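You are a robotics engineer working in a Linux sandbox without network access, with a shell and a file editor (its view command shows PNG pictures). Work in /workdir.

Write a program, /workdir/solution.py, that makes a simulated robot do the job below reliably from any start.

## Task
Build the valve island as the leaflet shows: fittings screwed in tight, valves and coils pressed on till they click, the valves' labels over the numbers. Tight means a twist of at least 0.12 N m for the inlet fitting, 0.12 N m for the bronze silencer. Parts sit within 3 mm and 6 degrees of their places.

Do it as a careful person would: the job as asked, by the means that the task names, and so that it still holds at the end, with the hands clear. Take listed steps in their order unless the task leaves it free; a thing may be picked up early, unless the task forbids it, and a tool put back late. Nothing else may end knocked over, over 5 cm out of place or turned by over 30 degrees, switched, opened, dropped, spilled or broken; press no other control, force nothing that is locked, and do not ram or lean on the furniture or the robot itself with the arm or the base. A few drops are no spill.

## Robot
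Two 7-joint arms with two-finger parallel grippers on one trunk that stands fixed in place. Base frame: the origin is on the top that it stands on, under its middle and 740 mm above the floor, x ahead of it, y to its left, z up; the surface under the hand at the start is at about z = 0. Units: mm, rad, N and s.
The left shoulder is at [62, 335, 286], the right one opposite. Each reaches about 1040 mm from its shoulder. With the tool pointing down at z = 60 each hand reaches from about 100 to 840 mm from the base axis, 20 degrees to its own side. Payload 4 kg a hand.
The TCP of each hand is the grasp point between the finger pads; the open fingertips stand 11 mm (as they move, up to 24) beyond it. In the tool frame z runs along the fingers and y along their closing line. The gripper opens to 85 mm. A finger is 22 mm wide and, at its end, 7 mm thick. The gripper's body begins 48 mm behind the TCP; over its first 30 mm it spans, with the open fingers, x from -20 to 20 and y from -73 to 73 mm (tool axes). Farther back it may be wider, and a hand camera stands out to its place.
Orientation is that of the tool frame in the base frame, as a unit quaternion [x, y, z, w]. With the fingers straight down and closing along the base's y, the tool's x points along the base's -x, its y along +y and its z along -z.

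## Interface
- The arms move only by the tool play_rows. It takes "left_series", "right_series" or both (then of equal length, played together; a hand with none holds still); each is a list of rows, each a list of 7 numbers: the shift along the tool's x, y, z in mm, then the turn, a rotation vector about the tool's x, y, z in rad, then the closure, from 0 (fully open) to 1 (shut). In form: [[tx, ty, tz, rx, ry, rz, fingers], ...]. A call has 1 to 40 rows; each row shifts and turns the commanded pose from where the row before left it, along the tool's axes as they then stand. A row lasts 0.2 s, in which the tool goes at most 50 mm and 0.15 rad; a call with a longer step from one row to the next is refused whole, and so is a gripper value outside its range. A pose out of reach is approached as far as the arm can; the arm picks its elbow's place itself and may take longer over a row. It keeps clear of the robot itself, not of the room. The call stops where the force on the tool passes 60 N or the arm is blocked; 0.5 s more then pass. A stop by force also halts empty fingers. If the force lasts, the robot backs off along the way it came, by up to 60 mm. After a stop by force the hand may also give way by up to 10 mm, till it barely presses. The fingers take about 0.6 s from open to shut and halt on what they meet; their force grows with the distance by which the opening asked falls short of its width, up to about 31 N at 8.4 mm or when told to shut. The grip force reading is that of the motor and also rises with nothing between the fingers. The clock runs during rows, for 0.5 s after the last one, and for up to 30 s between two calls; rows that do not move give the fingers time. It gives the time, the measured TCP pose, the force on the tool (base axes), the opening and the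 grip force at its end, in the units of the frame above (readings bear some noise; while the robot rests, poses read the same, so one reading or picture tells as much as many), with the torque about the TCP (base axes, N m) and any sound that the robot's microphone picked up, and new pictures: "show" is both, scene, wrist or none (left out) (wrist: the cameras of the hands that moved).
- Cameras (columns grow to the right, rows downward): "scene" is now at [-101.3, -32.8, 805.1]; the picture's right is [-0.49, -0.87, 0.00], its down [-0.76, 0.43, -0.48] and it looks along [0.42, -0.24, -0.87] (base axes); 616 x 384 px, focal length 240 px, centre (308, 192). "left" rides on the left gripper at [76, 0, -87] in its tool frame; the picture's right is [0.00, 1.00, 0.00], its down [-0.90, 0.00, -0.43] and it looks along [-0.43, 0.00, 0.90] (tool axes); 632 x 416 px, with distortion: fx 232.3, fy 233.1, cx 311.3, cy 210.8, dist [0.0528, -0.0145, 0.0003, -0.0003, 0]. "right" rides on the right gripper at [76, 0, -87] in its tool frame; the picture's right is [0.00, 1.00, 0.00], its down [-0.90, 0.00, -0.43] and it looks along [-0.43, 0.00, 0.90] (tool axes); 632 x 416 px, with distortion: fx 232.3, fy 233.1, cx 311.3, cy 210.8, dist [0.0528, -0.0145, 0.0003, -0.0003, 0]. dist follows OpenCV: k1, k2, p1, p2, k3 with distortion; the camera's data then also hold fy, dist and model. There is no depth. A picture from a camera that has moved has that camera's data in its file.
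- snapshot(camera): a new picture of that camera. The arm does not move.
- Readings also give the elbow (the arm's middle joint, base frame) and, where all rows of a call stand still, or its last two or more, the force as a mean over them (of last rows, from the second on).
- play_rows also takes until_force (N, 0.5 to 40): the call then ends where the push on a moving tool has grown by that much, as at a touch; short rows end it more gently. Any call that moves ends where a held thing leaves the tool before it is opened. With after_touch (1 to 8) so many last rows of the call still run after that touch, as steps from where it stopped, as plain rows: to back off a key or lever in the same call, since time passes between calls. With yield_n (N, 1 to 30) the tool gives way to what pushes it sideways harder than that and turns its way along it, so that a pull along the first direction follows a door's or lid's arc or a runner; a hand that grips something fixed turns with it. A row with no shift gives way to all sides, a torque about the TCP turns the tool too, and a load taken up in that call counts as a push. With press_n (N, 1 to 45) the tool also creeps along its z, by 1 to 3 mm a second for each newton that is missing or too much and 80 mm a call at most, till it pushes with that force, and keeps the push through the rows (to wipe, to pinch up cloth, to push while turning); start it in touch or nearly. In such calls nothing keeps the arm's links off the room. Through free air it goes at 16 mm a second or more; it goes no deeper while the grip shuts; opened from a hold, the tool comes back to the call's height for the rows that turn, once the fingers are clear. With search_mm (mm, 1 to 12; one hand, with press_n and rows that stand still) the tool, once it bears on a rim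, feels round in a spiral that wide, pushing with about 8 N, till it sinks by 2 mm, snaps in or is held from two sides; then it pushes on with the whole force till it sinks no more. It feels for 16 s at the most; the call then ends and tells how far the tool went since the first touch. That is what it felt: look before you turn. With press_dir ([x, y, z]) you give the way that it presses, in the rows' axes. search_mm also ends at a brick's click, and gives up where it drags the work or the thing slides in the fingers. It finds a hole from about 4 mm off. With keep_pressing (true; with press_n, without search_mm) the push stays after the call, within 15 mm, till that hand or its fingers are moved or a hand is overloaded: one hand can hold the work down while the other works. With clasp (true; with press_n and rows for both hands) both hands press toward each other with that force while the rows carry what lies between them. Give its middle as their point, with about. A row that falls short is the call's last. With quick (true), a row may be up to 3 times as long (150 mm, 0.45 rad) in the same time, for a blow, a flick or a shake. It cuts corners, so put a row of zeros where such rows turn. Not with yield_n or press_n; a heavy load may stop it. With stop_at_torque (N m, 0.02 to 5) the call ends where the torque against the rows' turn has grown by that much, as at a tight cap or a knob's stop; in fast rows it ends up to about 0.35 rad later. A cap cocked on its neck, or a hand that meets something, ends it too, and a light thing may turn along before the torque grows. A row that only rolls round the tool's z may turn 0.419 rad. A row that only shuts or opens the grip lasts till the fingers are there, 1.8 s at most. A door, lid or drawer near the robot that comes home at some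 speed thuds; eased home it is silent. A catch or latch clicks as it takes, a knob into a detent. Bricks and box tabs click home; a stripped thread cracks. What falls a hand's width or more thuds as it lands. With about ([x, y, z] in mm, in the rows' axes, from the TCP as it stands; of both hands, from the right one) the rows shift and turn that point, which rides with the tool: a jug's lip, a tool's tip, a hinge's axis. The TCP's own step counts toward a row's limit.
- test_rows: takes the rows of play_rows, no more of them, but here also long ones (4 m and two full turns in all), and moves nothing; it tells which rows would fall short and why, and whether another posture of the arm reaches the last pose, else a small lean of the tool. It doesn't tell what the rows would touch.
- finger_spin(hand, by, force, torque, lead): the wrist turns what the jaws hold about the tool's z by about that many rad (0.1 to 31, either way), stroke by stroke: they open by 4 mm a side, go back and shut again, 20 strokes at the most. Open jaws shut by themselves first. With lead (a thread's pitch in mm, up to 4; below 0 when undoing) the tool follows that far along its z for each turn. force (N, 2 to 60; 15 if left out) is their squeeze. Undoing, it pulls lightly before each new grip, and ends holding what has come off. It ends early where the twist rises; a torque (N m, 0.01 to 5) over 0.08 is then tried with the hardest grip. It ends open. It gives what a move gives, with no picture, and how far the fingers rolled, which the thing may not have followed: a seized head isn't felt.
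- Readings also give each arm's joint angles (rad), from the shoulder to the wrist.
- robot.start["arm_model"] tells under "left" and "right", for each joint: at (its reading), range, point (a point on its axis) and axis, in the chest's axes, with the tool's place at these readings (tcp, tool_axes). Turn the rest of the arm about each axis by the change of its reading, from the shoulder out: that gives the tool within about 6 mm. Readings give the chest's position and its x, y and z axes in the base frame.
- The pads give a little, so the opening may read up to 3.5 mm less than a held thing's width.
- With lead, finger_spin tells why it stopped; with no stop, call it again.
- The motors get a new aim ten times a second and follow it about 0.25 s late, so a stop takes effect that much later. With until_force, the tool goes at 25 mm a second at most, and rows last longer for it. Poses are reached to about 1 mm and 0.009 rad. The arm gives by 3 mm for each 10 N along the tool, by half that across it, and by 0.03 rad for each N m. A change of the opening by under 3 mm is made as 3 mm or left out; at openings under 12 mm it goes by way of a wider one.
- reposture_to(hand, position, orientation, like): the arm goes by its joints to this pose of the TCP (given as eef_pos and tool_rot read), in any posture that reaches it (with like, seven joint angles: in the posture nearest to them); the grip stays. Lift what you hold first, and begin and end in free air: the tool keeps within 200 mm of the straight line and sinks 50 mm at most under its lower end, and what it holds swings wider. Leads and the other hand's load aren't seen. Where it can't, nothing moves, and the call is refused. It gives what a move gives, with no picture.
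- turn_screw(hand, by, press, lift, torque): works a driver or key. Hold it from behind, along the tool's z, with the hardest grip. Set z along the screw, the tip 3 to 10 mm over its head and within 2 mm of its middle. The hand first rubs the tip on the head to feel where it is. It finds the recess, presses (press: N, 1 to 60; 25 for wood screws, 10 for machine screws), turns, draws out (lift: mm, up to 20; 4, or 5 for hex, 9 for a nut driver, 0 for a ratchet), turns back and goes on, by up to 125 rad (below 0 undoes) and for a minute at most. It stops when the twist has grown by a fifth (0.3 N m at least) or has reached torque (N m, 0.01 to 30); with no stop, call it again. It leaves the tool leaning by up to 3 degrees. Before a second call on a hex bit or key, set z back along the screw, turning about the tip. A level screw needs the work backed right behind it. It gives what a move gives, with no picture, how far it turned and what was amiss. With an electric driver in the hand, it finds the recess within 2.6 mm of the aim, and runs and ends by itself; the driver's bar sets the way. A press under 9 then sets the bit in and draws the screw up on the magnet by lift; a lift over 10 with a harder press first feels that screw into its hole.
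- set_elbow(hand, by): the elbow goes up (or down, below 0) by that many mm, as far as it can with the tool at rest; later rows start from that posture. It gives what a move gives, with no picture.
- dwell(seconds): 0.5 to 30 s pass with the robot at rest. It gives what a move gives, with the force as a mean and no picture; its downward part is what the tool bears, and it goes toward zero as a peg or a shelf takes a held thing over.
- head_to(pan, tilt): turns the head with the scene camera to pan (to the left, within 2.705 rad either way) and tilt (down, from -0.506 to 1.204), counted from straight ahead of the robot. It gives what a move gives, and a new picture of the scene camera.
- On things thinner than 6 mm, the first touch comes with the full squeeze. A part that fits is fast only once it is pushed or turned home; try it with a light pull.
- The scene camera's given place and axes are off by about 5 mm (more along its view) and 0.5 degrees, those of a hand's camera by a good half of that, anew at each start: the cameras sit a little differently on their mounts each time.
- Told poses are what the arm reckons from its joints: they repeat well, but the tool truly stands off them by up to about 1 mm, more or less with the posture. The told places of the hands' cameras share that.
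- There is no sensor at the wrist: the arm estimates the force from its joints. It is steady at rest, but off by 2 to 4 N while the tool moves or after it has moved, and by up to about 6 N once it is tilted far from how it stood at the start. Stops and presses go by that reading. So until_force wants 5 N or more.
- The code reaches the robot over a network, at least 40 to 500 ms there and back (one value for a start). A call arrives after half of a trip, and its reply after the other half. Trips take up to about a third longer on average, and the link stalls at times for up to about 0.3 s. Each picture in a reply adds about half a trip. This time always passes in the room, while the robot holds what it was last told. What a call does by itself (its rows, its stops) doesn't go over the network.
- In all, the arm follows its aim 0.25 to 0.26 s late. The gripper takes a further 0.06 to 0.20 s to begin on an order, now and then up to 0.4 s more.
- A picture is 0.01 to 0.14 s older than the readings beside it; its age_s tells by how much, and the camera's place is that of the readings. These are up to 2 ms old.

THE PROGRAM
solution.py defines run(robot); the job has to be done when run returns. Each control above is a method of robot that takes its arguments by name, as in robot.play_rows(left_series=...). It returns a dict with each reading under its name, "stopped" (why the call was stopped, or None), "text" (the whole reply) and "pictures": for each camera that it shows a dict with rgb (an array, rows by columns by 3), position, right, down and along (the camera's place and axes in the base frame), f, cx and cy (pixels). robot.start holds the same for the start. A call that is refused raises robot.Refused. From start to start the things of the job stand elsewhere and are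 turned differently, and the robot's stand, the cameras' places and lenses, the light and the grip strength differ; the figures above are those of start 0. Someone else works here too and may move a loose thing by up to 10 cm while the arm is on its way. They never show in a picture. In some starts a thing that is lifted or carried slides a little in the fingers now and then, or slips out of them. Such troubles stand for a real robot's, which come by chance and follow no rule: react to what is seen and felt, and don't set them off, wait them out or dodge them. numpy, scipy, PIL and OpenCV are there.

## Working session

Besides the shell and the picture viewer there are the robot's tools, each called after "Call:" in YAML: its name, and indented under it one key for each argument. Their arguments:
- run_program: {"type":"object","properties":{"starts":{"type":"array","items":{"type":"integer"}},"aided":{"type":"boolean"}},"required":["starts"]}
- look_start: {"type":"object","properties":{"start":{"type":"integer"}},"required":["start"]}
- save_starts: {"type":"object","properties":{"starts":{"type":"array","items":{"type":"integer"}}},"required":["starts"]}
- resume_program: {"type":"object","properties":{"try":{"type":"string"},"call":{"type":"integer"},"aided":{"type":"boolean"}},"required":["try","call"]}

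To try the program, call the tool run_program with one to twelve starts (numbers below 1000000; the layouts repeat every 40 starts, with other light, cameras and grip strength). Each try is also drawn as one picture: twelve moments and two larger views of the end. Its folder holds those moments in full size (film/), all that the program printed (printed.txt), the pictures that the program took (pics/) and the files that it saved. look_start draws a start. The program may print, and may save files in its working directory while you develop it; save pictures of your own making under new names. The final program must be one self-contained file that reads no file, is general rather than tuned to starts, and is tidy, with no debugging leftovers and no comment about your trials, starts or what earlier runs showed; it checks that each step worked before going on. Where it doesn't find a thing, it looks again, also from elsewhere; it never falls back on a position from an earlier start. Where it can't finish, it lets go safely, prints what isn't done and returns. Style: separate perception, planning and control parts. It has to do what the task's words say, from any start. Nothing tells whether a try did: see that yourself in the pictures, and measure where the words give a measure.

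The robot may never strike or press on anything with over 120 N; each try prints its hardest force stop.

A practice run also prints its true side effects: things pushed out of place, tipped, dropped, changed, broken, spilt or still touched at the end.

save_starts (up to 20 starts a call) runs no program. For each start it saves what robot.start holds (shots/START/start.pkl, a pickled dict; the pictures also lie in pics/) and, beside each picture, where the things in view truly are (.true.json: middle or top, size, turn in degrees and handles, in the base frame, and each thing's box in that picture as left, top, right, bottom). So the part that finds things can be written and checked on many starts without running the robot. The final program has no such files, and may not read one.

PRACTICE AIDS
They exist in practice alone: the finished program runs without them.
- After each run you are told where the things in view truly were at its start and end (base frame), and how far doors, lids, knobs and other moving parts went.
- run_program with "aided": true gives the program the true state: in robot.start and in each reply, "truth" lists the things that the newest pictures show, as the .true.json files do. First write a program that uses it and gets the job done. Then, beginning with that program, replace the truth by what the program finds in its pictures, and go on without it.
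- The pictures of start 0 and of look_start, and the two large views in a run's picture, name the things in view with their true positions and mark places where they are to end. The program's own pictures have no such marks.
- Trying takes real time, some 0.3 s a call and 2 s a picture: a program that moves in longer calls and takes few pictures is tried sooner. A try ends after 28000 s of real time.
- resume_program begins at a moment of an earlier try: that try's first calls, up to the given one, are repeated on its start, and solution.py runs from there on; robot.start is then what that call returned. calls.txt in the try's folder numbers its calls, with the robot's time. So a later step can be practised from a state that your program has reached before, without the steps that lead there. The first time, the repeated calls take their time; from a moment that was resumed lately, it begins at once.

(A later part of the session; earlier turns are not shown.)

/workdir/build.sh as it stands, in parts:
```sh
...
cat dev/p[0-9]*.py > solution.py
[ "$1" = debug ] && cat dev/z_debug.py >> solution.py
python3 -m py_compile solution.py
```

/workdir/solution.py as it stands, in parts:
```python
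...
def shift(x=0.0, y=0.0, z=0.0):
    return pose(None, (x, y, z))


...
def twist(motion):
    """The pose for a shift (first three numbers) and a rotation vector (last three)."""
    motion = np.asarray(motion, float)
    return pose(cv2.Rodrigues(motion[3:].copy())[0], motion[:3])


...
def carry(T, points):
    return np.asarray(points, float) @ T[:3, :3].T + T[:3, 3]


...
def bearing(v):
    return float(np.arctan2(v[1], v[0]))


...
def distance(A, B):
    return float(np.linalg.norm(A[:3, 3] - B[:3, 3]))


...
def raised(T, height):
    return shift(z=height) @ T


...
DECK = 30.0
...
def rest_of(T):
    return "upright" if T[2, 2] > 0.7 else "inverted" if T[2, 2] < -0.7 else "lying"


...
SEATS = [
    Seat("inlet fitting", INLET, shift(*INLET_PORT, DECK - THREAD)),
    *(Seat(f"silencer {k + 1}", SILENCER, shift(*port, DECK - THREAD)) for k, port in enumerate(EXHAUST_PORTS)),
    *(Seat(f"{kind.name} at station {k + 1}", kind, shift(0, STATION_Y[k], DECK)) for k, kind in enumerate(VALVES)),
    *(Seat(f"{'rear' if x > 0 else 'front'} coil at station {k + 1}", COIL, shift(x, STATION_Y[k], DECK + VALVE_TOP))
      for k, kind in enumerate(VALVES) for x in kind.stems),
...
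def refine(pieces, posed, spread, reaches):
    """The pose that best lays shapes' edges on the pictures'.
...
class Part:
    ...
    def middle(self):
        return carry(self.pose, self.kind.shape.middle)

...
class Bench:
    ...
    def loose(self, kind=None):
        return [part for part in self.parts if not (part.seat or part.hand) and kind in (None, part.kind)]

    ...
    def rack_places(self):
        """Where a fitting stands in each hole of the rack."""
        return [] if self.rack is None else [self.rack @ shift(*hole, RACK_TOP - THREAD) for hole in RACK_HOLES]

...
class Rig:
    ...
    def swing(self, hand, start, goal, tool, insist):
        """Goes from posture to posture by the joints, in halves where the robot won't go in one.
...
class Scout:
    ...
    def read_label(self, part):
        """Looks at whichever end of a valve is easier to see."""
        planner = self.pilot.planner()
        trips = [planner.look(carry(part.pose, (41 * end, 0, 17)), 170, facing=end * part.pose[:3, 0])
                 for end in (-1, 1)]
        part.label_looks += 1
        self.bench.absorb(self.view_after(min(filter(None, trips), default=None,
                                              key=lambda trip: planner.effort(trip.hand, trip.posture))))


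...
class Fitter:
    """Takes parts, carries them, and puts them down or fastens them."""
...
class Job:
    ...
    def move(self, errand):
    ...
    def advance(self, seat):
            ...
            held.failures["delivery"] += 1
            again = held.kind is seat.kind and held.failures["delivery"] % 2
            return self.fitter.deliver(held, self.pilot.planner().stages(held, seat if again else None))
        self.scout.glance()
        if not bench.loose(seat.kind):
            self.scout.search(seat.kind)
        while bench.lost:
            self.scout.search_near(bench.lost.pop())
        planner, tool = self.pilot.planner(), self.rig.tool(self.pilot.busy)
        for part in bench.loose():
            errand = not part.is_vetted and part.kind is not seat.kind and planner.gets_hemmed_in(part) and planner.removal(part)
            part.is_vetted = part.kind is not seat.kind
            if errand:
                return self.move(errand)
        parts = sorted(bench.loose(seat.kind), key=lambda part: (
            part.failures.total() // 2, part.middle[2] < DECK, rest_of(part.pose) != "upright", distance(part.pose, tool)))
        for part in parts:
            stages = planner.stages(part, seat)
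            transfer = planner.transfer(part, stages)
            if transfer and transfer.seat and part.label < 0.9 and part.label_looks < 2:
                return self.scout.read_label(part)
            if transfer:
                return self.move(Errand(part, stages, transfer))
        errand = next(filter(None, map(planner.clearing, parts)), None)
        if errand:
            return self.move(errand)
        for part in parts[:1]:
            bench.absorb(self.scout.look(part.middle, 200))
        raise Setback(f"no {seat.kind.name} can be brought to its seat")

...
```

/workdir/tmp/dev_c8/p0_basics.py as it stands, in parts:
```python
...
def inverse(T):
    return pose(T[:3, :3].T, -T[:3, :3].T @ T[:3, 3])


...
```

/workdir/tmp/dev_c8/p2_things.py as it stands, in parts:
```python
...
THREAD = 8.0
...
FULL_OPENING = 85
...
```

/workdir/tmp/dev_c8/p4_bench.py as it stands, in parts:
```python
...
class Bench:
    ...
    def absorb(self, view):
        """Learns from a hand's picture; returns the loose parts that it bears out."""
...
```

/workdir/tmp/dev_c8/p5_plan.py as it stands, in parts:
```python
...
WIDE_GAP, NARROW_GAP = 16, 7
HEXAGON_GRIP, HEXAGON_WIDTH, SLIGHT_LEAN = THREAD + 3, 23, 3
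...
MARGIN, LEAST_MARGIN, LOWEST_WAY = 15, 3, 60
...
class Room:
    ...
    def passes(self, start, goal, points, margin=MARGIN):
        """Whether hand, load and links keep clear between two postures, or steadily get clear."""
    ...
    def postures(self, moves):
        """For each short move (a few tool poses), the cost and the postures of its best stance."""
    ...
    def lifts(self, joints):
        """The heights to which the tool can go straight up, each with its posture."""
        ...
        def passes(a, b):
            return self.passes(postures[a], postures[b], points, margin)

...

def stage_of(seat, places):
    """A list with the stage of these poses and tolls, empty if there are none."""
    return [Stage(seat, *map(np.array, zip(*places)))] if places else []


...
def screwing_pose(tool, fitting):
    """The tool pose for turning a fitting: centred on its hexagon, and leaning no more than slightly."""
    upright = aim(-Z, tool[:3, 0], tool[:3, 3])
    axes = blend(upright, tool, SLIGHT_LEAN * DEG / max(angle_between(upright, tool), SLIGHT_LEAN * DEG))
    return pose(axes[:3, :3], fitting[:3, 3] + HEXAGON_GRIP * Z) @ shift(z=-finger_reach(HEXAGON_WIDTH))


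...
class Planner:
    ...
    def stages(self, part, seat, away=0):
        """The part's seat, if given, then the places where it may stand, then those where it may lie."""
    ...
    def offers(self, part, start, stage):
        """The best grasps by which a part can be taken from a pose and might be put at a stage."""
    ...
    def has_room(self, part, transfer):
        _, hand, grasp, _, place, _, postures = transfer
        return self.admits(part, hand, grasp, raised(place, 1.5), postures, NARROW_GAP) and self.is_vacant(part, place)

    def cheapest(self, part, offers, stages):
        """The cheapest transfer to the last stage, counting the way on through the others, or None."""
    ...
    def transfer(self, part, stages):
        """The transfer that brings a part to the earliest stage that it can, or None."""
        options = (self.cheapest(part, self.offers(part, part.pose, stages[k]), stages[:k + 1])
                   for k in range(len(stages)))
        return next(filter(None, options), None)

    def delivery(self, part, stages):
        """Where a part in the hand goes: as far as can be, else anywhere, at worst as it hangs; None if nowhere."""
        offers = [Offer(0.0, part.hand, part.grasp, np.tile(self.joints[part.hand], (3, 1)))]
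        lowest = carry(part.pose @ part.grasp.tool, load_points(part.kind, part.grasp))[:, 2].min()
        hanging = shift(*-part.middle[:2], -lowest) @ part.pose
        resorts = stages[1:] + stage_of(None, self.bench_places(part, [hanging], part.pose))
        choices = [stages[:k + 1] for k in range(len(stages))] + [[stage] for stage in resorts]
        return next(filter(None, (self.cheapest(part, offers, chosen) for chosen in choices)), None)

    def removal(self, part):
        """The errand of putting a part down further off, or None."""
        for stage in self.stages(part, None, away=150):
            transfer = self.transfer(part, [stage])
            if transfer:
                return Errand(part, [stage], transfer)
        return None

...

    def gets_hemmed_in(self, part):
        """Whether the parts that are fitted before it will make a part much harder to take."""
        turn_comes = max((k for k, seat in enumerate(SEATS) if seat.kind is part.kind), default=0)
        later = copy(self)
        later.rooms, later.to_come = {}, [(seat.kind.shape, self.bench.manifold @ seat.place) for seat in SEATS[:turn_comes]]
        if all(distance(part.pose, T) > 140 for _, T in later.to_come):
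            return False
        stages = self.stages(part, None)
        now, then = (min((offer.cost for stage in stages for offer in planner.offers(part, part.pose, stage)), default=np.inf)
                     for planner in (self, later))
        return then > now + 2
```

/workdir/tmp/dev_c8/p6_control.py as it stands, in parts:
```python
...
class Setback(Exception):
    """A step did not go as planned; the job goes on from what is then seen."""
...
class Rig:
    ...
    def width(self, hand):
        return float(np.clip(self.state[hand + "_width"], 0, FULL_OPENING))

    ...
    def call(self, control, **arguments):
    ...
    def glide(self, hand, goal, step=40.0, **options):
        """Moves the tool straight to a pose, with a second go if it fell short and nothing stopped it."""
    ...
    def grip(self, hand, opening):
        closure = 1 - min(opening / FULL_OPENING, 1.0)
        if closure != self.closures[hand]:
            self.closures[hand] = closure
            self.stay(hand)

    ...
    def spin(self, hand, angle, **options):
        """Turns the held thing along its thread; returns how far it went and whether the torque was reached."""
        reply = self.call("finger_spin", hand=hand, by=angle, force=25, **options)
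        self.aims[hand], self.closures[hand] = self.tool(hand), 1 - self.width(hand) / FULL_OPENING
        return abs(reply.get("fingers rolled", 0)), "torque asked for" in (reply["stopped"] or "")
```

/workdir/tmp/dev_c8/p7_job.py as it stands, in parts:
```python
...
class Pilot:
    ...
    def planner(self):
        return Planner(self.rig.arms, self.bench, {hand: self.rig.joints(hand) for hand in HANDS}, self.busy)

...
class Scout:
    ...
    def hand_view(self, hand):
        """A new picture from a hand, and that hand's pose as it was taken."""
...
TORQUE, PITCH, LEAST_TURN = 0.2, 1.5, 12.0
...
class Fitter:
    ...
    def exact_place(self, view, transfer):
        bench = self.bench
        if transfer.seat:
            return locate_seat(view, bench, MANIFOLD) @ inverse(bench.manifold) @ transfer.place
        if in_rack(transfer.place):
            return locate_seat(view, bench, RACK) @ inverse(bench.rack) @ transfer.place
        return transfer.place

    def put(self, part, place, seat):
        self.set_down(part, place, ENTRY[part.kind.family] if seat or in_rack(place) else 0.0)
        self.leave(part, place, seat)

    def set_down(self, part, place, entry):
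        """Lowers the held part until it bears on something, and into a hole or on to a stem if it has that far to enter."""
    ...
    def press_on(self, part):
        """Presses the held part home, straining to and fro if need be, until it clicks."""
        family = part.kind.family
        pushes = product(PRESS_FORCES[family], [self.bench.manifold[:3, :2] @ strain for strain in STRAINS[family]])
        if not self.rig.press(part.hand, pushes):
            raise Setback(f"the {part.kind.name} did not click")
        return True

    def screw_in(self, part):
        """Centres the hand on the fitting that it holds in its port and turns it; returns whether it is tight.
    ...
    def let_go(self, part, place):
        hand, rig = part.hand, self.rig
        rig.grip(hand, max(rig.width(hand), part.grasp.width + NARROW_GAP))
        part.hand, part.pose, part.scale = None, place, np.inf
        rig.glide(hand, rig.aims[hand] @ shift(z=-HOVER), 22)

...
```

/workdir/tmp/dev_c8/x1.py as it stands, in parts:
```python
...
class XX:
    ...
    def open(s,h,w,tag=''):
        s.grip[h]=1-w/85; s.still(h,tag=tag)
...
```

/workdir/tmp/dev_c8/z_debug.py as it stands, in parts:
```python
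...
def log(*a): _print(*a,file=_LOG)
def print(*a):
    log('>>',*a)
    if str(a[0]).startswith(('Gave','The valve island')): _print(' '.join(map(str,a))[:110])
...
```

```bash
cd /workdir && for s in 160 69 71; do echo == $s; grep -B9 -A6 -m1 'fingers missed' runs/028_start$s/log.txt | cut -c1-190; done; echo == 77;  grep -B12 -A6 -m1 'out of reach' runs/028_start77/log.txt | cut -c1-290
```

```text
== 160
TAKE yellow valve [ 339.7 -158.    10. ] z[0.99, -0.11, 0.0] x-97 left tool [ 384.2 -189.3   28.8] z[-0.42, 0.05, -0.91] x-7 w 9 16 -> upright [475. -95.   0.] label 2.7 cpu 171
  524 1396 play l [ 264.5 -310.   133.3] w 24.5 F [-1.0, 0.0, 0.3]
  525 1397 play l [ 264.6 -310.9  174. ] w 24.5 F [-0.2, 0.1, 1.4]
  526 1406 repo l [ 412.3 -192.6   87.8] w 24.5 F [-0.3, 0.6, 0.0]
  527 view l [ 517.9 -204.4  133.4] cpu 171
  528 1408 play l [ 402.9 -192.6   73. ] w 24.5 F [-1.6, 1.0, 0.4]
  529 1411 play l [ 382.8 -189.9   28.4] w 24.5 F [-1.9, 0.5, 0.4] {'until_force': 7}
  530 1412 play l [ 383.  -189.8   28.5] w 0.0 F [-2.0, 0.6, 0.4]
    forget yellow valve [ 361.2 -161.2   10. ]
>> Setback: the fingers missed the yellow valve
  531 1414 play l [ 383.  -189.8   28.5] w 16.0 F [-2.0, 0.4, 0.4]
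  532 1415 play l [ 403.7 -192.1   73.6] w 16.0 F [-0.7, 0.9, -0.2]
  533 view l [ 509.3 -204.   119.2] cpu 172
    found [('yellow valve', 'l', [418.0, -100.0], 0.38)] doubted []
SEARCH yellow valve
TAKE yellow valve [ 395.1 -101.5   10. ] z[1.0, 0.06, 0.0] x-87 left tool [ 444.3 -124.6   28.8] z[-0.42, -0.02, -0.91] x3 w 9 16 -> upright [505.  -5.   0.] label 1.7 cpu 174
== 69
>> The rear coil at station 2 is fitted.
TAKE coil [346.2 -90.7   0. ] z[0.0, 0.0, 1.0] x-13 left tool [346.2 -90.7  31.2] z[0.0, 0.0, -1.0] x-60 w 22 16 -> seat [240.9  89.4  56. ] label inf cpu 148
  596 1482 play l [252.4 106.3 149.5] w 37.6 F [-0.2, 2.6, -0.9]
  597 1483 repo l [346.  -90.8  96.6] w 37.6 F [1.0, 1.6, -2.8]
  598 view l [ 384.3 -155.4  185.7] cpu 148
  599 1484 play l [343.7 -90.9  78.9] w 37.6 F [-0.3, 4.7, -1.9]
  600 1488 play l [344.  -91.   31.2] w 37.6 F [-1.6, 1.7, 0.6] {'until_force': 7}
  601 1489 play l [344.  -91.   31.2] w 0.0 F [-1.7, 1.7, 0.6]
    forget coil [344.2 -91.   11. ]
>> Setback: the fingers missed the coil
  602 1490 play l [343.9 -91.   31.2] w 15.9 F [-1.7, 1.6, 0.6]
  603 1491 play l [344.1 -91.   82.2] w 15.9 F [-1.3, 1.6, -0.5]
  604 view l [ 382.3 -155.4  171.5] cpu 149
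    found [('coil', 'u', [287.0, -96.0], 0.48)] doubted []
SEARCH coil
TAKE coil [287.4 -96.5   0. ] z[0.0, 0.0, 1.0] x-0 left tool [287.4 -96.5  31.2] z[0.0, 0.0, -1.0] x-60 w 22 16 -> seat [240.9  89.4  56. ] label inf cpu 150
== 71
TAKE silencer [156.8 -95.3  13.9] z[-0.99, -0.0, -0.12] x113 right tool [122.6 -95.4  32. ] z[0.53, 0.0, -0.85] x-180 w 23 7 -> upright [ 430.9 -374.1    4. ] label inf cpu 67
  154 571 play r [ 63.1 -96.6 125.1] w 30.4 F [-1.9, 1.4, -0.6]
  155 573 repo r [ 88.1 -95.9 127.3] w 30.4 F [-2.3, 1.0, -0.8]
  156 574 play r [ 88.4 -96.2  86.8] w 30.4 F [-1.1, 0.8, 0.2]
  157 view r [-22.1 -97.3 122.2] cpu 67
  158 577 play r [ 96.2 -96.2  73.1] w 30.4 F [-2.3, 1.6, 1.3]
  159 580 play r [122.  -96.4  31.6] w 30.4 F [-0.9, 0.2, 0.5] {'until_force': 7}
  160 581 play r [121.6 -95.5  34.4] w 18.0 F [-2.8, 1.2, 7.4]
    forget silencer [134.5 -95.7  11.3]
>> Setback: the fingers missed the silencer
  161 583 play r [121.6 -95.7  35. ] w 34.4 F [-0.9, -0.3, -1.4]
  162 584 play r [ 94.7 -96.4  74. ] w 34.4 F [-0.3, -0.3, -1.4]
  163 view r [-15.7 -97.8 109.6] cpu 69
    found [('silencer', 'l', [134.0, -95.0], 0.44)] doubted []
SEARCH silencer
TAKE silencer [156.  -95.2  13.9] z[-0.99, -0.0, -0.12] x-60 right tool [121.7 -95.2  32. ] z[0.53, 0.0, -0.85] x-180 w 23 7 -> upright [ 430.9 -374.1    4. ] label inf cpu 75
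== 77
>> The green valve at station 5 is fitted.
TAKE orange valve [485.5 392.   10. ] z[-0.98, -0.21, 0.0] x102 right tool [428.6 406.3  27.1] z[0.69, 0.15, -0.71] x-168 w 9 16 -> upright [375. 185.   0.] label 1.5 cpu 144
  419 1279 play r [215.  -38.  134.5] w 24.1 F [-2.2, 2.0, 0.4]
  REFUSED right reposture_to was refused: it found no way there; nothing moved [215.0, -38.0, 134.5] [1.01, 0.32, -0.08, 2.13, 0.04, 0.7, 2.03] [384.0, 397.0, 113.0] [1.41, 1.2, -0.0, 0.71, 0.85, 1.07, 1.58]
  420 1282 repo r [340.4 192.4 118.4] w 24.1 F [-2.4, 1.3, 0.8]
  REFUSED right reposture_to was refused: it found no way there; nothing moved [340.4, 192.4, 118.4] [1.23, 0.76, -0.01, 1.41, 0.41, 0.88, 1.83] [384.0, 397.0, 113.0] [1.41, 1.2, -0.0, 0.71, 0.85, 1.07, 1.58]
  REFUSED right reposture_to was refused: it found no way there; nothing moved [340.4, 192.4, 118.4] [1.23, 0.76, -0.01, 1.41, 0.41, 0.88, 1.83] [384.0, 397.0, 113.0] [1.41, 1.2, -0.0, 0.71, 0.85, 1.07, 1.58]
  REFUSED right reposture_to was refused: it found no way there; nothing moved [340.4, 192.4, 118.4] [1.23, 0.76, -0.01, 1.41, 0.41, 0.88, 1.83] [384.0, 397.0, 113.0] [1.41, 1.2, -0.0, 0.71, 0.85, 1.07, 1.58]
  421 1285 repo r [373.7 301.6 110.9] w 24.1 F [-3.1, 2.6, -0.7]
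  REFUSED right reposture_to was refused: it found no way there; nothing moved [373.7, 301.6, 110.9] [1.31, 0.98, -0.02, 1.06, 0.65, 0.98, 1.7] [384.0, 397.0, 113.0] [1.41, 1.2, -0.0, 0.71, 0.85, 1.07, 1.58]
  422 1287 repo r [381.7 351.6 110.8] w 24.1 F [-1.3, 0.8, 0.2]
  REFUSED right reposture_to was refused: it found no way there; nothing moved [381.7, 351.6, 110.8] [1.36, 1.1, -0.01, 0.87, 0.74, 1.03, 1.64] [384.0, 397.0, 113.0] [1.41, 1.2, -0.0, 0.71, 0.85, 1.07, 1.58]
  423 1289 play r [383.3 390.  112.6] w 24.1 F [-1.1, 0.8, 0.1] {'until_force': 15} {'right hand out of reach, approached as far as the arm can': 'row 9 (row 9: the arm would meet the other arm; short by 5.0 mm and 0.017 rad)'}
  424 1290 play r [383.4 390.  113.1] w 24.1 F [-1.0, 1.0, 0.3] {'until_force': 15} {'right hand out of reach, approached as far as the arm can': 'row 1 (row 1: the arm would meet the other arm; short by 3.0 mm and 0.017 rad)'}
>> Setback: the right hand fell short: out of reach
  425 view r [267.5 363.6 124. ] cpu 144
TAKE orange valve [486.7 391.2  10. ] z[-0.96, -0.27, 0.0] x106 right tool [445.  352.5  28.4] z[0.55, 0.15, -0.82] x-164 w 9 16 -> upright [ -5. 185.   0.] label 1.5 cpu 146
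  427 1294 repo r [409.2 341.9 121.3] w 24.1 F [-0.8, 2.5, 0.9]
  428 1295 play r [409.  342.8  82.2] w 24.1 F [-2.0, 2.7, 0.9]
```

```bash
cd /workdir && python3 - <<'E'
import sys; sys.path.insert(0,'tmp'); from sub import sub
sub('p7','''            transfer = transfer._replace(grasp=part.grasp, place=self.exact_place(view, transfer))
            if not turned and (part.grasp.fits or not transfer.seat) and self.pilot.planner().has_room(part, transfer):
                return self.put(part, transfer.place, transfer.seat)
''','''            transfer = transfer._replace(grasp=part.grasp)
            if not turned and (part.grasp.fits or not transfer.seat) and self.pilot.planner().has_room(part, transfer):
                return self.put(part, self.exact_place(view, transfer), transfer.seat)
''')
sub('p7','''TORQUE, PITCH, LEAST_TURN = 0.2, 1.5, 12.0
''','''TORQUE, PITCH, LEAST_TURN, MOST_TURN = 0.2, 1.5, 12.0, 36.0
''')
sub('p7','''    """Takes parts, carries them, and puts them down or fastens them."""

    def __init__(self, rig, bench, pilot, scout):
        self.rig, self.bench, self.pilot, self.scout = rig, bench, pilot, scout
''','''    """Takes parts, carries them, and puts them down or fastens them.

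    screwed tells for each port how far its fitting has been turned since it was set there.
    """

    def __init__(self, rig, bench, pilot, scout):
        self.rig, self.bench, self.pilot, self.scout = rig, bench, pilot, scout
        self.screwed = Counter()
''')
sub('p7','''    def put(self, part, place, seat):
        self.set_down(''','''    def put(self, part, place, seat):
        if seat:
            self.screwed[seat.name] = 0
        self.set_down(''')
sub('p7','''        """Lowers the held part until it bears on something, and into a hole or on to a stem if it has that far to enter."""''',
'''        """Lowers the held part until it bears on something; entry is how far it has to go into or over a mate."""''')
sub('p7','''        hand, kind = part.hand, part.kind
        if seat and (self.screw_in if kind.family == "fitting" else self.press_on)(part):
            part.seat, place = seat, self.bench.manifold @ seat.place
        self.let_go(part, place)
        if part not in self.bench.absorb(self.scout.hand_view(hand)[0]) and not part.seat:
            raise Setback(f"the {kind.name} does not sit as it was put")
''','''        hand, kind = part.hand, part.kind
        if seat and (self.screw_in(part, seat) if kind.family == "fitting" else self.press_on(part)):
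            part.seat, place = seat, self.bench.manifold @ seat.place
        self.let_go(part, place)
        is_there = part in self.bench.absorb(self.scout.hand_view(hand)[0])
        if seat and not part.seat:
            raise Setback(f"the {kind.name} is not tight yet")
        if not seat and not is_there:
            raise Setback(f"the {kind.name} does not sit as it was put")
''')
sub('p7','''    def screw_in(self, part):
        """Centres the hand on the fitting that it holds in its port and turns it; returns whether it is tight.

        A fitting that is tight too soon is cocked, and is screwed out again.
        """
        hand, rig, tool, turned = part.hand, self.rig, self.rig.tool(part.hand), 0.0
        rig.grip(hand, HEXAGON_WIDTH + NARROW_GAP)
        rig.glide(hand, screwing_pose(tool, tool @ inverse(part.grasp.tool)), 4)
        for _ in range(4):
            angle, is_tight = rig.spin(hand, 31, torque=TORQUE, lead=PITCH)
            turned += angle
            if is_tight and turned < LEAST_TURN:
                rig.spin(hand, -turned - 7, torque=2 * TORQUE, lead=-PITCH)
            if is_tight:
                return turned >= LEAST_TURN
        return False
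''','''    def screw_in(self, part, seat):
        """Centres the hand on the fitting that it holds in its port and turns it; returns whether it is tight.

        A fitting that is tight too soon is cocked, and is screwed out again.
        """
        hand, rig, tool = part.hand, self.rig, self.rig.tool(part.hand)
        rig.grip(hand, HEXAGON_WIDTH + NARROW_GAP)
        rig.glide(hand, screwing_pose(tool, tool @ inverse(part.grasp.tool)), 4)
        turned, is_tight = rig.screw(hand, MOST_TURN, TORQUE, PITCH)
        self.screwed[seat.name] += turned
        if is_tight and self.screwed[seat.name] < LEAST_TURN:
            rig.screw(hand, -self.screwed.pop(seat.name) - 7, 2 * TORQUE, PITCH)
            return False
        return is_tight
''')
sub('p6','''    def spin(self, hand, angle, **options):
        """Turns the held thing along its thread; returns how far it went and whether the torque was reached."""
        reply = self.call("finger_spin", hand=hand, by=angle, force=25, **options)
        self.aims[hand], self.closures[hand] = self.tool(hand), 1 - self.width(hand) / FULL_OPENING
        return abs(reply.get("fingers rolled", 0)), "torque asked for" in (reply["stopped"] or "")
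''','''    def screw(self, hand, angle, torque, pitch):
        """Turns the held thing along its thread by up to that angle, for as long as the fingers get on.

        Returns how far they turned and whether the torque was reached.
        """
        way, turned = float(np.sign(angle)), 0.0
        while True:
            reply = self.call("finger_spin", hand=hand, by=way * min(abs(angle) - turned, 31), force=25,
                              torque=torque, lead=way * pitch)
            self.aims[hand], self.closures[hand] = self.tool(hand), 1 - self.width(hand) / FULL_OPENING
            rolled, is_tight = abs(reply.get("fingers rolled", 0)), "torque asked for" in (reply["stopped"] or "")
            turned += rolled
            if is_tight or rolled < 1 or turned > abs(angle) - 1:
                return turned, is_tight
''')
sub('p5','(np.abs(offset) < (3, 3, THREAD + 3)).all()','(np.abs(offset) < (5, 5, THREAD + 3)).all()')
E
awk 'length>120{print FILENAME": "FNR": "$0}' dev/p*.py
```

```text
dev/p3_view.py: 267:         self.credible = self.share > 0.5 and (self.paint > 0.6 and self.edge > 0.27 or self.paint > 0.4 and self.edge > 0.7)
dev/p3_view.py: 362:             T = refine([(view, shape, np.eye(4)) for view in views], lambda values: pivot @ twist(values) @ shift(*-shape.middle),
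dev/p5_plan.py: 214:         return any(self.passes(high, high, points, LEAST_MARGIN if barely else MARGIN) for _, high in self.lifts(joints))
dev/p5_plan.py: 491:         return next(filter(None, (self.removal(other) for other in sorted(gaps, key=gaps.get) if gaps[other] < 130)), None)
dev/p5_plan.py: 497:         later.rooms, later.to_come = {}, [(seat.kind.shape, self.bench.manifold @ seat.place) for seat in SEATS[:turn_comes]]
dev/p5_plan.py: 501:         now, then = (min((offer.cost for stage in stages for offer in planner.offers(part, part.pose, stage)), default=np.inf)
dev/p6_control.py: 137:             self.swing(hand, postures[k - 1], postures[k], raised(tool, drop) if k == len(postures) - 1 else None, insist)
dev/p7_job.py: 136:         places = [carry(bench.manifold, (0, y, DECK + 15)) for y in (-85, 85)] + [T[:3, 3] for T in bench.rack_places()[1:2]]
dev/p7_job.py: 377:             errand = not part.is_vetted and part.kind is not seat.kind and planner.gets_hemmed_in(part) and planner.removal(part)
dev/p7_job.py: 382:             part.failures.total() // 2, part.middle[2] < DECK, rest_of(part.pose) != "upright", distance(part.pose, tool)))
```

```bash
cd /workdir && python3 - <<'E'
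import sys; sys.path.insert(0,'tmp'); from sub import sub
sub('p3','''        self.credible = self.share > 0.5 and (self.paint > 0.6 and self.edge > 0.27 or self.paint > 0.4 and self.edge > 0.7)
''','''        agrees = self.paint > 0.6 and self.edge > 0.27 or self.paint > 0.4 and self.edge > 0.7
        self.credible = self.share > 0.5 and agrees
''')
sub('p3','''            T = refine([(view, shape, np.eye(4)) for view in views], lambda values: pivot @ twist(values) @ shift(*-shape.middle),
                       (4, 4, 4, 0.15, 0.15, 0.15), reaches)
''','''            T = refine([(view, shape, np.eye(4)) for view in views],
                       lambda values: pivot @ twist(values) @ shift(*-shape.middle),
                       (4, 4, 4, 0.15, 0.15, 0.15), reaches)
''')
sub('p5','''        return any(self.passes(high, high, points, LEAST_MARGIN if barely else MARGIN) for _, high in self.lifts(joints))
''','''        margin = LEAST_MARGIN if barely else MARGIN
        return any(self.passes(high, high, points, margin) for _, high in self.lifts(joints))
''')
sub('p5','''        return next(filter(None, (self.removal(other) for other in sorted(gaps, key=gaps.get) if gaps[other] < 130)), None)
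''','''        return first(self.removal(other) for other in sorted(gaps, key=gaps.get) if gaps[other] < 130)
''')
sub('p5','''        later.rooms, later.to_come = {}, [(seat.kind.shape, self.bench.manifold @ seat.place) for seat in SEATS[:turn_comes]]
''','''        later.rooms = {}
        later.to_come = [(seat.kind.shape, self.bench.manifold @ seat.place) for seat in SEATS[:turn_comes]]
''')
sub('p5','''        now, then = (min((offer.cost for stage in stages for offer in planner.offers(part, part.pose, stage)), default=np.inf)
                     for planner in (self, later))
        return then > now + 2
''','''        return later.least_cost(part, stages) > self.least_cost(part, stages) + 2
''')
sub('p5','''    def gets_hemmed_in(self, part):''','''    def least_cost(self, part, stages):
        return min((offer.cost for stage in stages for offer in self.offers(part, part.pose, stage)), default=np.inf)

    def gets_hemmed_in(self, part):''')
sub('p5','''        options = (self.cheapest(part, self.offers(part, part.pose, stages[k]), stages[:k + 1])
                   for k in range(len(stages)))
        return next(filter(None, options), None)
''','''        return first_of(self.cheapest(part, self.offers(part, part.pose, stages[k]), stages[:k + 1])
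                        for k in range(len(stages)))
''')
sub('p5','return first(self.removal','return first_of(self.removal')
sub('p5','''        return next(filter(None, (self.cheapest(part, offers, chosen) for chosen in choices)), None)
''','''        return first_of(self.cheapest(part, offers, chosen) for chosen in choices)
''')
sub('p5','''def stage_of(seat, places):''','''def first_of(options):
    """The first of some options that is not None, if there is one."""
    return next(filter(None, options), None)


def stage_of(seat, places):''')
sub('p6','''            self.swing(hand, postures[k - 1], postures[k], raised(tool, drop) if k == len(postures) - 1 else None, insist)
''','''            end = raised(tool, drop) if k == len(postures) - 1 else None
            self.swing(hand, postures[k - 1], postures[k], end, insist)
''')
sub('p7','''        places = [carry(bench.manifold, (0, y, DECK + 15)) for y in (-85, 85)] + [T[:3, 3] for T in bench.rack_places()[1:2]]
        for place in places:
''','''        halves = [carry(bench.manifold, (0, y, DECK + 15)) for y in (-85, 85)]
        for place in halves + [hole[:3, 3] for hole in bench.rack_places()[1:2]]:
''')
sub('p7','''        planner, tool = self.pilot.planner(), self.rig.tool(self.pilot.busy)
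        for part in bench.loose():
            errand = not part.is_vetted and part.kind is not seat.kind and planner.gets_hemmed_in(part) and planner.removal(part)
            part.is_vetted = part.kind is not seat.kind
            if errand:
                return self.move(errand)
        parts = sorted(bench.loose(seat.kind), key=lambda part: (
            part.failures.total() // 2, part.middle[2] < DECK, rest_of(part.pose) != "upright", distance(part.pose, tool)))
        for part in parts:
''','''        planner = self.pilot.planner()
        errand = planner.precaution(seat)
        if errand:
            return self.move(errand)
        parts = planner.candidates(seat, self.rig.tool(self.pilot.busy))
        for part in parts:
''')
sub('p7','''        errand = next(filter(None, map(planner.clearing, parts)), None)
''','''        errand = first_of(map(planner.clearing, parts))
''')
s=open('dev/p5_plan.py').read().rstrip('\n')+'''

    def precaution(self, seat):
        """The removal of a part that is wanted after this seat and would get hemmed in, or None."""
        for part in self.bench.loose():
            is_due = not part.is_vetted and part.kind is not seat.kind
            part.is_vetted = part.kind is not seat.kind
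            errand = is_due and self.gets_hemmed_in(part) and self.removal(part)
            if errand:
                return errand
        return None

    def candidates(self, seat, tool):
        """The loose parts for a seat: first those that gave no trouble, lie on the island, stand, and are near."""
        return sorted(self.bench.loose(seat.kind), key=lambda part: (
            part.failures.total() // 2, part.middle[2] < DECK, rest_of(part.pose) != "upright",
            distance(part.pose, tool)))
'''
open('dev/p5_plan.py','w').write(s+'\n\n')
s=open('dev/z_debug.py').read()
s+='''
if _START//1000==5:
    SEATS[:]=SEATS[:2]; _si=Fitter.screw_in
    def screw_in(self,part,seat):
        ok=_si(self,part,seat); rig=self.rig; h=part.hand; rig.grip(h,0)
        way=1 if _START%2 else -1
        for k in range(14):
            r=rig.call('play_rows',**{h+'_series':[[0,0,0,0,0,way*0.008*(k>0),1.0]]+[[0]*6+[1.0]]*3},show='wrist')
            log('TWIST',k,r[h+'_moment'],'roll %.3f'%bearing(rig.tool(h)[:3,0]),[(t['name'][:6],t['yaw']) for t in r.get('truth',[]) if abs(t['centre'][2]-42)<4 and t['name'][:3] in('inl','bro')],r.get('heard'))
            if abs(r[h+'_moment'][2])>0.3: break
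        rig.aims[h]=rig.tool(h)
        return ok
    Fitter.screw_in=screw_in
'''
open('dev/z_debug.py','w').write(s)
E
awk 'length>120{print FILENAME": "FNR": "$0}' dev/p*.py; ./build.sh debug; tail -c 200 dev/p5_plan.py | od -c | tail -3; python3 -m pyflakes solution.py 2>&1 | head
```

```text
0000260   c   e   (   p   a   r   t   .   p   o   s   e   ,       t   o
0000300   o   l   )   )   )  \n  \n  \n
0000310
python3.13: No module named pyflakes
```

Call:
run_program:
  starts: [5016,5029]
  aided: true

```text
start 5016: the program ran to its end; ended at 513 s after 157 calls; force stops 0; side effects: none; picture: runs/029_start5016/film.png
truly, at the start (base frame, mm): red valve middle [410.0, -32.0, 10.0], turned 94.0 degrees; white valve middle [412.0, 158.0, 10.0], turned 166.0 degrees; blue valve middle [299.0, 294.0, 10.0], turned 99.0 degrees; yellow valve middle [262.0, 111.0, 10.0], turned -23.0 degrees; green valve middle [147.0, 193.0, 10.0], turned 73.0 degrees; orange valve middle [435.0, 262.0, 10.0], turned 98.0 degrees; solenoid coil middle [51.0, -479.0, 11.0], turned -98.0 degrees; solenoid coil middle [375.0, -289.0, 11.0], turned -45.0 degrees; solenoid coil middle [105.0, -153.0, 11.0], turned -152.0 degrees; solenoid coil middle [337.0, -408.0, 11.0], turned -62.0 degrees; solenoid coil middle [548.0, -401.0, 11.0], turned 60.0 degrees; solenoid coil middle [260.0, -417.0, 11.0], turned -180.0 degrees; solenoid coil middle [217.0, -320.0, 11.0], turned -36.0 degrees; solenoid coil middle [194.0, -266.0, 11.0], turned -175.0 degrees; solenoid coil middle [343.0, -135.0, 11.0], turned 125.0 degrees; inlet fitting middle [454.0, -271.0, 12.0], turned 115.0 degrees
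truly, at the end (base frame, mm): red valve middle [410.0, -32.0, 10.0], turned 94.0 degrees; white valve middle [412.0, 158.0, 10.0], turned 166.0 degrees; blue valve middle [299.0, 294.0, 10.0], turned 99.0 degrees; yellow valve middle [262.0, 111.0, 10.0], turned -23.0 degrees; green valve middle [147.0, 193.0, 10.0], turned 73.0 degrees; orange valve middle [435.0, 262.0, 10.0], turned 98.0 degrees; solenoid coil middle [51.0, -479.0, 11.0], turned -98.0 degrees; solenoid coil middle [375.0, -289.0, 11.0], turned -45.0 degrees; solenoid coil middle [105.0, -153.0, 11.0], turned -152.0 degrees; solenoid coil middle [337.0, -408.0, 11.0], turned -62.0 degrees; solenoid coil middle [548.0, -401.0, 11.0], turned 60.0 degrees; solenoid coil middle [260.0, -417.0, 11.0], turned -180.0 degrees; solenoid coil middle [217.0, -320.0, 11.0], turned -36.0 degrees; solenoid coil middle [194.0, -266.0, 11.0], turned -175.0 degrees; solenoid coil middle [343.0, -135.0, 11.0], turned 125.0 degrees; inlet fitting middle [265.0, 13.0, 40.0], turned 38.0 degrees
The valve island is built.

start 5029: the program ran to its end; ended at 555 s after 164 calls; force stops 0; side effects: none; picture: runs/029_start5029/film.png
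truly, at the start (base frame, mm): red valve middle [445.0, 453.0, 10.0], turned -48.0 degrees; white valve middle [323.0, 192.0, 10.0], turned 176.0 degrees; blue valve middle [343.0, 406.0, 10.0], turned -20.0 degrees; yellow valve middle [324.0, 307.0, 10.0], turned 27.0 degrees; green valve middle [98.0, 179.0, 10.0], turned 0.0 degrees; orange valve middle [173.0, 421.0, 10.0], turned 99.0 degrees; solenoid coil middle [318.0, -285.0, 11.0], turned 11.0 degrees; solenoid coil middle [242.0, -407.0, 11.0], turned 65.0 degrees; solenoid coil middle [345.0, -90.0, 11.0], turned -10.0 degrees; solenoid coil middle [319.0, -16.0, 11.0], turned 57.0 degrees; solenoid coil middle [289.0, -97.0, 11.0], turned 121.0 degrees; solenoid coil middle [323.0, -191.0, 11.0], turned -19.0 degrees; solenoid coil middle [123.0, -96.0, 11.0], turned -17.0 degrees; solenoid coil middle [245.0, -312.0, 11.0], turned 10.0 degrees; inlet fitting middle [350.0, 35.0, 12.0], turned -179.0 degrees; bronze silencer middle [528.0, -117.0, 11.0], turned -41.0 degrees
truly, at the end (base frame, mm): red valve middle [445.0, 453.0, 10.0], turned -48.0 degrees; white valve middle [323.0, 192.0, 10.0], turned 176.0 degrees; blue valve middle [343.0, 406.0, 10.0], turned -20.0 degrees; yellow valve middle [324.0, 307.0, 10.0], turned 27.0 degrees; green valve middle [98.0, 179.0, 10.0], turned 0.0 degrees; orange valve middle [173.0, 421.0, 10.0], turned 99.0 degrees; solenoid coil middle [318.0, -285.0, 11.0], turned 11.0 degrees; solenoid coil middle [242.0, -407.0, 11.0], turned 65.0 degrees; solenoid coil middle [345.0, -90.0, 11.0], turned -10.0 degrees; solenoid coil middle [319.0, -16.0, 11.0], turned 57.0 degrees; solenoid coil middle [289.0, -97.0, 11.0], turned 121.0 degrees; solenoid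 coil middle [323.0, -191.0, 11.0], turned -19.0 degrees; solenoid coil middle [123.0, -96.0, 11.0], turned -17.0 degrees; solenoid coil middle [141.0, -380.0, 11.0], turned -140.0 degrees; solenoid coil middle [245.0, -312.0, 11.0], turned 10.0 degrees; inlet fitting middle [215.0, 213.0, 40.0], turned 7.0 degrees
The valve island is built.
```

```bash
cd /workdir && for s in 5016 5029; do echo == $s; grep -E 'TWIST| fing |>>' runs/029_start$s/log.txt | cut -c1-200; done
```

```text
== 5016
  74 215 fing r [265.2  12.5  59.9] w 34.4 F [2.5, 0.2, 0.8] {'torque': 0.2} {'fingers rolled': 16.232, 'strokes': 6} -2.918
  75 267 fing r [264.8  12.7  58.3] w 34.7 F [2.0, -0.6, 0.7] {'torque': 0.2} the twist at the wrist rose to the torque asked for {'fingers rolled': 8.762, 'strokes': 5} -1.686
TWIST 0 [0.13, 0.39, 0.09] roll -1.015 [('inlet ', 32.0)] None
TWIST 1 [0.12, 0.41, -0.09] roll -1.010 [('inlet ', 32.0)] None
TWIST 2 [0.12, 0.38, -0.11] roll -1.009 [('inlet ', 33.0)] None
TWIST 3 [-0.02, 0.47, -0.1] roll -0.994 [('inlet ', 33.0)] None
TWIST 4 [-0.01, 0.46, -0.11] roll -0.990 [('inlet ', 34.0)] None
TWIST 5 [0.12, 0.48, -0.04] roll -0.978 [('inlet ', 34.0)] None
TWIST 6 [0.09, 0.5, -0.08] roll -0.974 [('inlet ', 35.0)] None
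TWIST 7 [-0.06, 0.4, -0.12] roll -0.960 [('inlet ', 35.0)] None
TWIST 8 [-0.05, 0.36, -0.12] roll -0.959 [('inlet ', 35.0)] None
TWIST 9 [-0.01, 0.33, -0.14] roll -0.944 [('inlet ', 36.0)] None
TWIST 10 [-0.01, 0.31, -0.13] roll -0.941 [('inlet ', 36.0)] None
TWIST 11 [-0.01, 0.29, -0.15] roll -0.932 [('inlet ', 37.0)] None
TWIST 12 [0.0, 0.3, -0.15] roll -0.925 [('inlet ', 37.0)] None
TWIST 13 [0.15, 0.26, -0.18] roll -0.913 [('inlet ', 38.0)] None
>> The inlet fitting is fitted.
  136 429 fing r [ 289.3 -274.1   61. ] w 34.4 F [2.0, -0.1, -0.1] {'torque': 0.2} {'fingers rolled': 16.93, 'strokes': 6} -2.941
  137 480 fing r [ 290.4 -273.    59.8] w 34.4 F [1.7, 1.3, -0.6] {'torque': 0.2} the twist at the wrist rose to the torque asked for {'fingers rolled': 7.871, 'strokes': 5} -1.147
TWIST 0 [-0.23, 0.27, 0.04] roll -1.456 [('inlet ', 38.0)] None
TWIST 1 [-0.26, 0.25, -0.14] roll -1.453 [('inlet ', 38.0)] None
TWIST 2 [-0.24, 0.25, -0.17] roll -1.448 [('inlet ', 38.0)] None
TWIST 3 [-0.28, 0.18, -0.1] roll -1.434 [('inlet ', 38.0)] None
TWIST 4 [-0.28, 0.18, -0.11] roll -1.432 [('inlet ', 38.0)] None
TWIST 5 [-0.27, 0.17, -0.13] roll -1.426 [('inlet ', 38.0)] None
TWIST 6 [-0.12, 0.33, -0.1] roll -1.413 [('inlet ', 38.0)] None
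TWIST 7 [-0.13, 0.31, -0.12] roll -1.410 [('inlet ', 38.0)] None
TWIST 8 [-0.28, 0.24, -0.12] roll -1.398 [('inlet ', 38.0)] None
TWIST 9 [-0.29, 0.26, -0.06] roll -1.395 [('inlet ', 38.0)] None
TWIST 10 [-0.12, 0.36, -0.07] roll -1.382 [('inlet ', 38.0)] None
TWIST 11 [-0.11, 0.32, -0.06] roll -1.379 [('inlet ', 38.0)] None
TWIST 12 [-0.2, 0.25, -0.04] roll -1.366 [('inlet ', 38.0)] None
TWIST 13 [-0.24, 0.13, -0.02] roll -1.361 [('inlet ', 38.0)] None
>> The silencer 1 is fitted.
>> The valve island is built.
== 5029
  63 226 fing r [215.  213.8  58.3] w 34.4 F [-0.2, -0.5, -0.9] {'torque': 0.2} {'fingers rolled': 16.755, 'strokes': 6} -1.576
  64 277 fing r [215.1 213.6  56.9] w 34.4 F [-1.0, 0.0, -0.8] {'torque': 0.2} the twist at the wrist rose to the torque asked for {'fingers rolled': 7.906, 'strokes': 5} -0.71
TWIST 0 [-0.04, -0.07, -0.04] roll 0.580 [('inlet ', 11.0)] None
TWIST 1 [-0.05, 0.01, 0.12] roll 0.576 [('inlet ', 11.0)] None
TWIST 2 [0.02, -0.01, 0.15] roll 0.570 [('inlet ', 10.0)] None
TWIST 3 [-0.21, -0.04, 0.11] roll 0.555 [('inlet ', 10.0)] None
TWIST 4 [-0.23, -0.03, 0.12] roll 0.549 [('inlet ', 10.0)] None
TWIST 5 [-0.14, 0.01, 0.11] roll 0.547 [('inlet ', 10.0)] None
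TWIST 6 [0.0, 0.04, 0.18] roll 0.532 [('inlet ', 9.0)] None
TWIST 7 [-0.13, 0.16, 0.12] roll 0.526 [('inlet ', 9.0)] None
TWIST 8 [-0.17, 0.2, 0.09] roll 0.522 [('inlet ', 9.0)] None
TWIST 9 [0.04, 0.06, 0.08] roll 0.508 [('inlet ', 8.0)] None
TWIST 10 [-0.08, 0.07, 0.11] roll 0.501 [('inlet ', 8.0)] None
TWIST 11 [-0.03, 0.07, 0.1] roll 0.495 [('inlet ', 8.0)] None
TWIST 12 [-0.17, 0.03, 0.13] roll 0.483 [('inlet ', 7.0)] None
TWIST 13 [-0.18, 0.02, 0.11] roll 0.477 [('inlet ', 7.0)] None
>> The inlet fitting is fitted.
>> Setback: the right hand fell short: stopped in row 4 (right hand): the held thing left the tool; the commanded pose is now the measured one
  151 484 fing r [240.  -72.2  59.3] w 33.6 F [-0.7, -0.1, -1.0] {'torque': 0.2} {'fingers rolled': 17.977, 'strokes': 6} -2.426
  152 532 fing r [239.8 -72.5  57.3] w 34.4 F [-1.7, 0.3, -0.9] {'torque': 0.2} the twist at the wrist rose to the torque asked for {'fingers rolled': 7.208, 'strokes': 5} -0.906
TWIST 0 [-0.14, -0.1, -0.04] roll -0.148 [('inlet ', 7.0), ('bronze', -85.0)] None
TWIST 1 [-0.14, -0.2, 0.2] roll -0.152 [('inlet ', 7.0), ('bronze', -85.0)] None
TWIST 2 [-0.18, -0.19, 0.21] roll -0.158 [('inlet ', 7.0), ('bronze', -85.0)] None
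TWIST 3 [-0.04, -0.14, 0.35] roll -0.166 [('inlet ', 7.0), ('bronze', -85.0)] None
>> The silencer 1 is fitted.
>> The valve island is built.
```

```bash
cd /workdir && cat > solution.py <<'E'
import numpy as np
from scipy.spatial.transform import Rotation
def run(robot):
    f=open('log.txt','w',buffering=1)
    h='right'
    def roll(r):
        x=Rotation.from_quat(r[h+'_tool_rot']).as_matrix()[:,0]; return np.arctan2(x[1],x[0])
    def go(d,show=None):
        k={'show':show} if show else {}
        return robot.play_rows(**{h+'_series':[[0,0,0,0,0,d/2,c]]*2+[[0]*6+[c]]*2},**k)
    def tr(r): return [(t['name'][:6],t['yaw']) for t in r.get('truth',[]) if abs(t['centre'][2]-42)<4 and t['name'][:3] in('inl','bro')]
    c=1.0
    robot.play_rows(**{h+'_series':[[0]*6+[c]]})
    r=go(0,'both'); r0=roll(r)
    def line(tag,r): print(tag,'%.3f'%((r0-roll(r)+np.pi)%(2*np.pi)-np.pi),r[h+'_moment'][2],r[h+'_width'],tr(r) if 'pictures' in r and r['pictures'] else '',r.get('heard',''),r['stopped'] or '',file=f)
    line('start',r)
    for k in range(24): line('undo',go(-0.05,'both' if k==23 else None))
    n=0
    for k in range(60):
        r=go(0.05,'both' if k%12==11 else None); line('do',r)
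        n=n+1 if r[h+'_moment'][2]>0.42 else 0
        if n>=2: break
    line('end',go(0,'both'))
    c=0.55
    robot.play_rows(**{h+'_series':[[0]*6+[c]]})
    for k in range(8): line('air-',go(-0.05))
    for k in range(8): line('air+',go(0.05))
E
```

```text
(no output)
```

Call:
resume_program:
  try: "029_start5029"
  call: 64
  aided: true

```text
start 5029: the program ran to its end; ended at 423 s after 104 calls; force stops 0; side effects: none; picture: runs/030_start5029/film.png
truly, at the start (base frame, mm): red valve middle [445.0, 453.0, 10.0], turned -48.0 degrees; white valve middle [323.0, 192.0, 10.0], turned 176.0 degrees; blue valve middle [343.0, 406.0, 10.0], turned -20.0 degrees; yellow valve middle [324.0, 307.0, 10.0], turned 27.0 degrees; green valve middle [98.0, 179.0, 10.0], turned 0.0 degrees; orange valve middle [173.0, 421.0, 10.0], turned 99.0 degrees; solenoid coil middle [318.0, -285.0, 11.0], turned 11.0 degrees; solenoid coil middle [242.0, -407.0, 11.0], turned 65.0 degrees; solenoid coil middle [345.0, -90.0, 11.0], turned -10.0 degrees; solenoid coil middle [319.0, -16.0, 11.0], turned 57.0 degrees; solenoid coil middle [289.0, -97.0, 11.0], turned 121.0 degrees; solenoid coil middle [323.0, -191.0, 11.0], turned -19.0 degrees; solenoid coil middle [123.0, -96.0, 11.0], turned -17.0 degrees; solenoid coil middle [245.0, -312.0, 11.0], turned 10.0 degrees; inlet fitting middle [350.0, 35.0, 12.0], turned -179.0 degrees; bronze silencer middle [528.0, -117.0, 11.0], turned -41.0 degrees
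truly, at the end (base frame, mm): red valve middle [445.0, 453.0, 10.0], turned -48.0 degrees; white valve middle [323.0, 192.0, 10.0], turned 176.0 degrees; blue valve middle [343.0, 406.0, 10.0], turned -20.0 degrees; yellow valve middle [324.0, 307.0, 10.0], turned 27.0 degrees; green valve middle [98.0, 179.0, 10.0], turned 0.0 degrees; orange valve middle [173.0, 421.0, 10.0], turned 99.0 degrees; solenoid coil middle [345.0, -90.0, 11.0], turned -10.0 degrees; solenoid coil middle [319.0, -16.0, 11.0], turned 57.0 degrees; solenoid coil middle [323.0, -191.0, 11.0], turned -19.0 degrees; solenoid coil middle [123.0, -96.0, 11.0], turned -17.0 degrees; inlet fitting middle [215.0, 213.0, 40.0], turned 5.0 degrees; bronze silencer middle [490.0, -214.0, 11.0], turned -27.0 degrees; valve island leaflet middle [566.0, 150.0, 133.0], turned -99.0 degrees; yellow scrap tray middle [295.0, 615.0, 15.0], turned -90.0 degrees
```

Call:
resume_program:
  try: "029_start5016"
  call: 137
  aided: true

```text
start 5016: the program ran to its end; ended at 623 s after 104 calls; force stops 0; side effects: none; picture: runs/031_start5016/film.png
truly, at the start (base frame, mm): red valve middle [410.0, -32.0, 10.0], turned 94.0 degrees; white valve middle [412.0, 158.0, 10.0], turned 166.0 degrees; blue valve middle [299.0, 294.0, 10.0], turned 99.0 degrees; yellow valve middle [262.0, 111.0, 10.0], turned -23.0 degrees; green valve middle [147.0, 193.0, 10.0], turned 73.0 degrees; orange valve middle [435.0, 262.0, 10.0], turned 98.0 degrees; solenoid coil middle [51.0, -479.0, 11.0], turned -98.0 degrees; solenoid coil middle [375.0, -289.0, 11.0], turned -45.0 degrees; solenoid coil middle [105.0, -153.0, 11.0], turned -152.0 degrees; solenoid coil middle [337.0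, -408.0, 11.0], turned -62.0 degrees; solenoid coil middle [548.0, -401.0, 11.0], turned 60.0 degrees; solenoid coil middle [260.0, -417.0, 11.0], turned -180.0 degrees; solenoid coil middle [217.0, -320.0, 11.0], turned -36.0 degrees; solenoid coil middle [194.0, -266.0, 11.0], turned -175.0 degrees; solenoid coil middle [343.0, -135.0, 11.0], turned 125.0 degrees; inlet fitting middle [454.0, -271.0, 12.0], turned 115.0 degrees
truly, at the end (base frame, mm): red valve middle [410.0, -32.0, 10.0], turned 94.0 degrees; white valve middle [412.0, 158.0, 10.0], turned 166.0 degrees; blue valve middle [299.0, 294.0, 10.0], turned 99.0 degrees; yellow valve middle [262.0, 111.0, 10.0], turned -23.0 degrees; green valve middle [147.0, 193.0, 10.0], turned 73.0 degrees; orange valve middle [435.0, 262.0, 10.0], turned 98.0 degrees; solenoid coil middle [375.0, -289.0, 11.0], turned -45.0 degrees; solenoid coil middle [105.0, -153.0, 11.0], turned -152.0 degrees; solenoid coil middle [337.0, -408.0, 11.0], turned -62.0 degrees; solenoid coil middle [548.0, -401.0, 11.0], turned 60.0 degrees; solenoid coil middle [260.0, -417.0, 11.0], turned -180.0 degrees; solenoid coil middle [217.0, -320.0, 11.0], turned -36.0 degrees; solenoid coil middle [194.0, -266.0, 11.0], turned -175.0 degrees; solenoid coil middle [343.0, -135.0, 11.0], turned 125.0 degrees; inlet fitting middle [265.0, 13.0, 40.0], turned 38.0 degrees; bronze silencer middle [496.0, -428.0, 11.0], turned 8.0 degrees
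```

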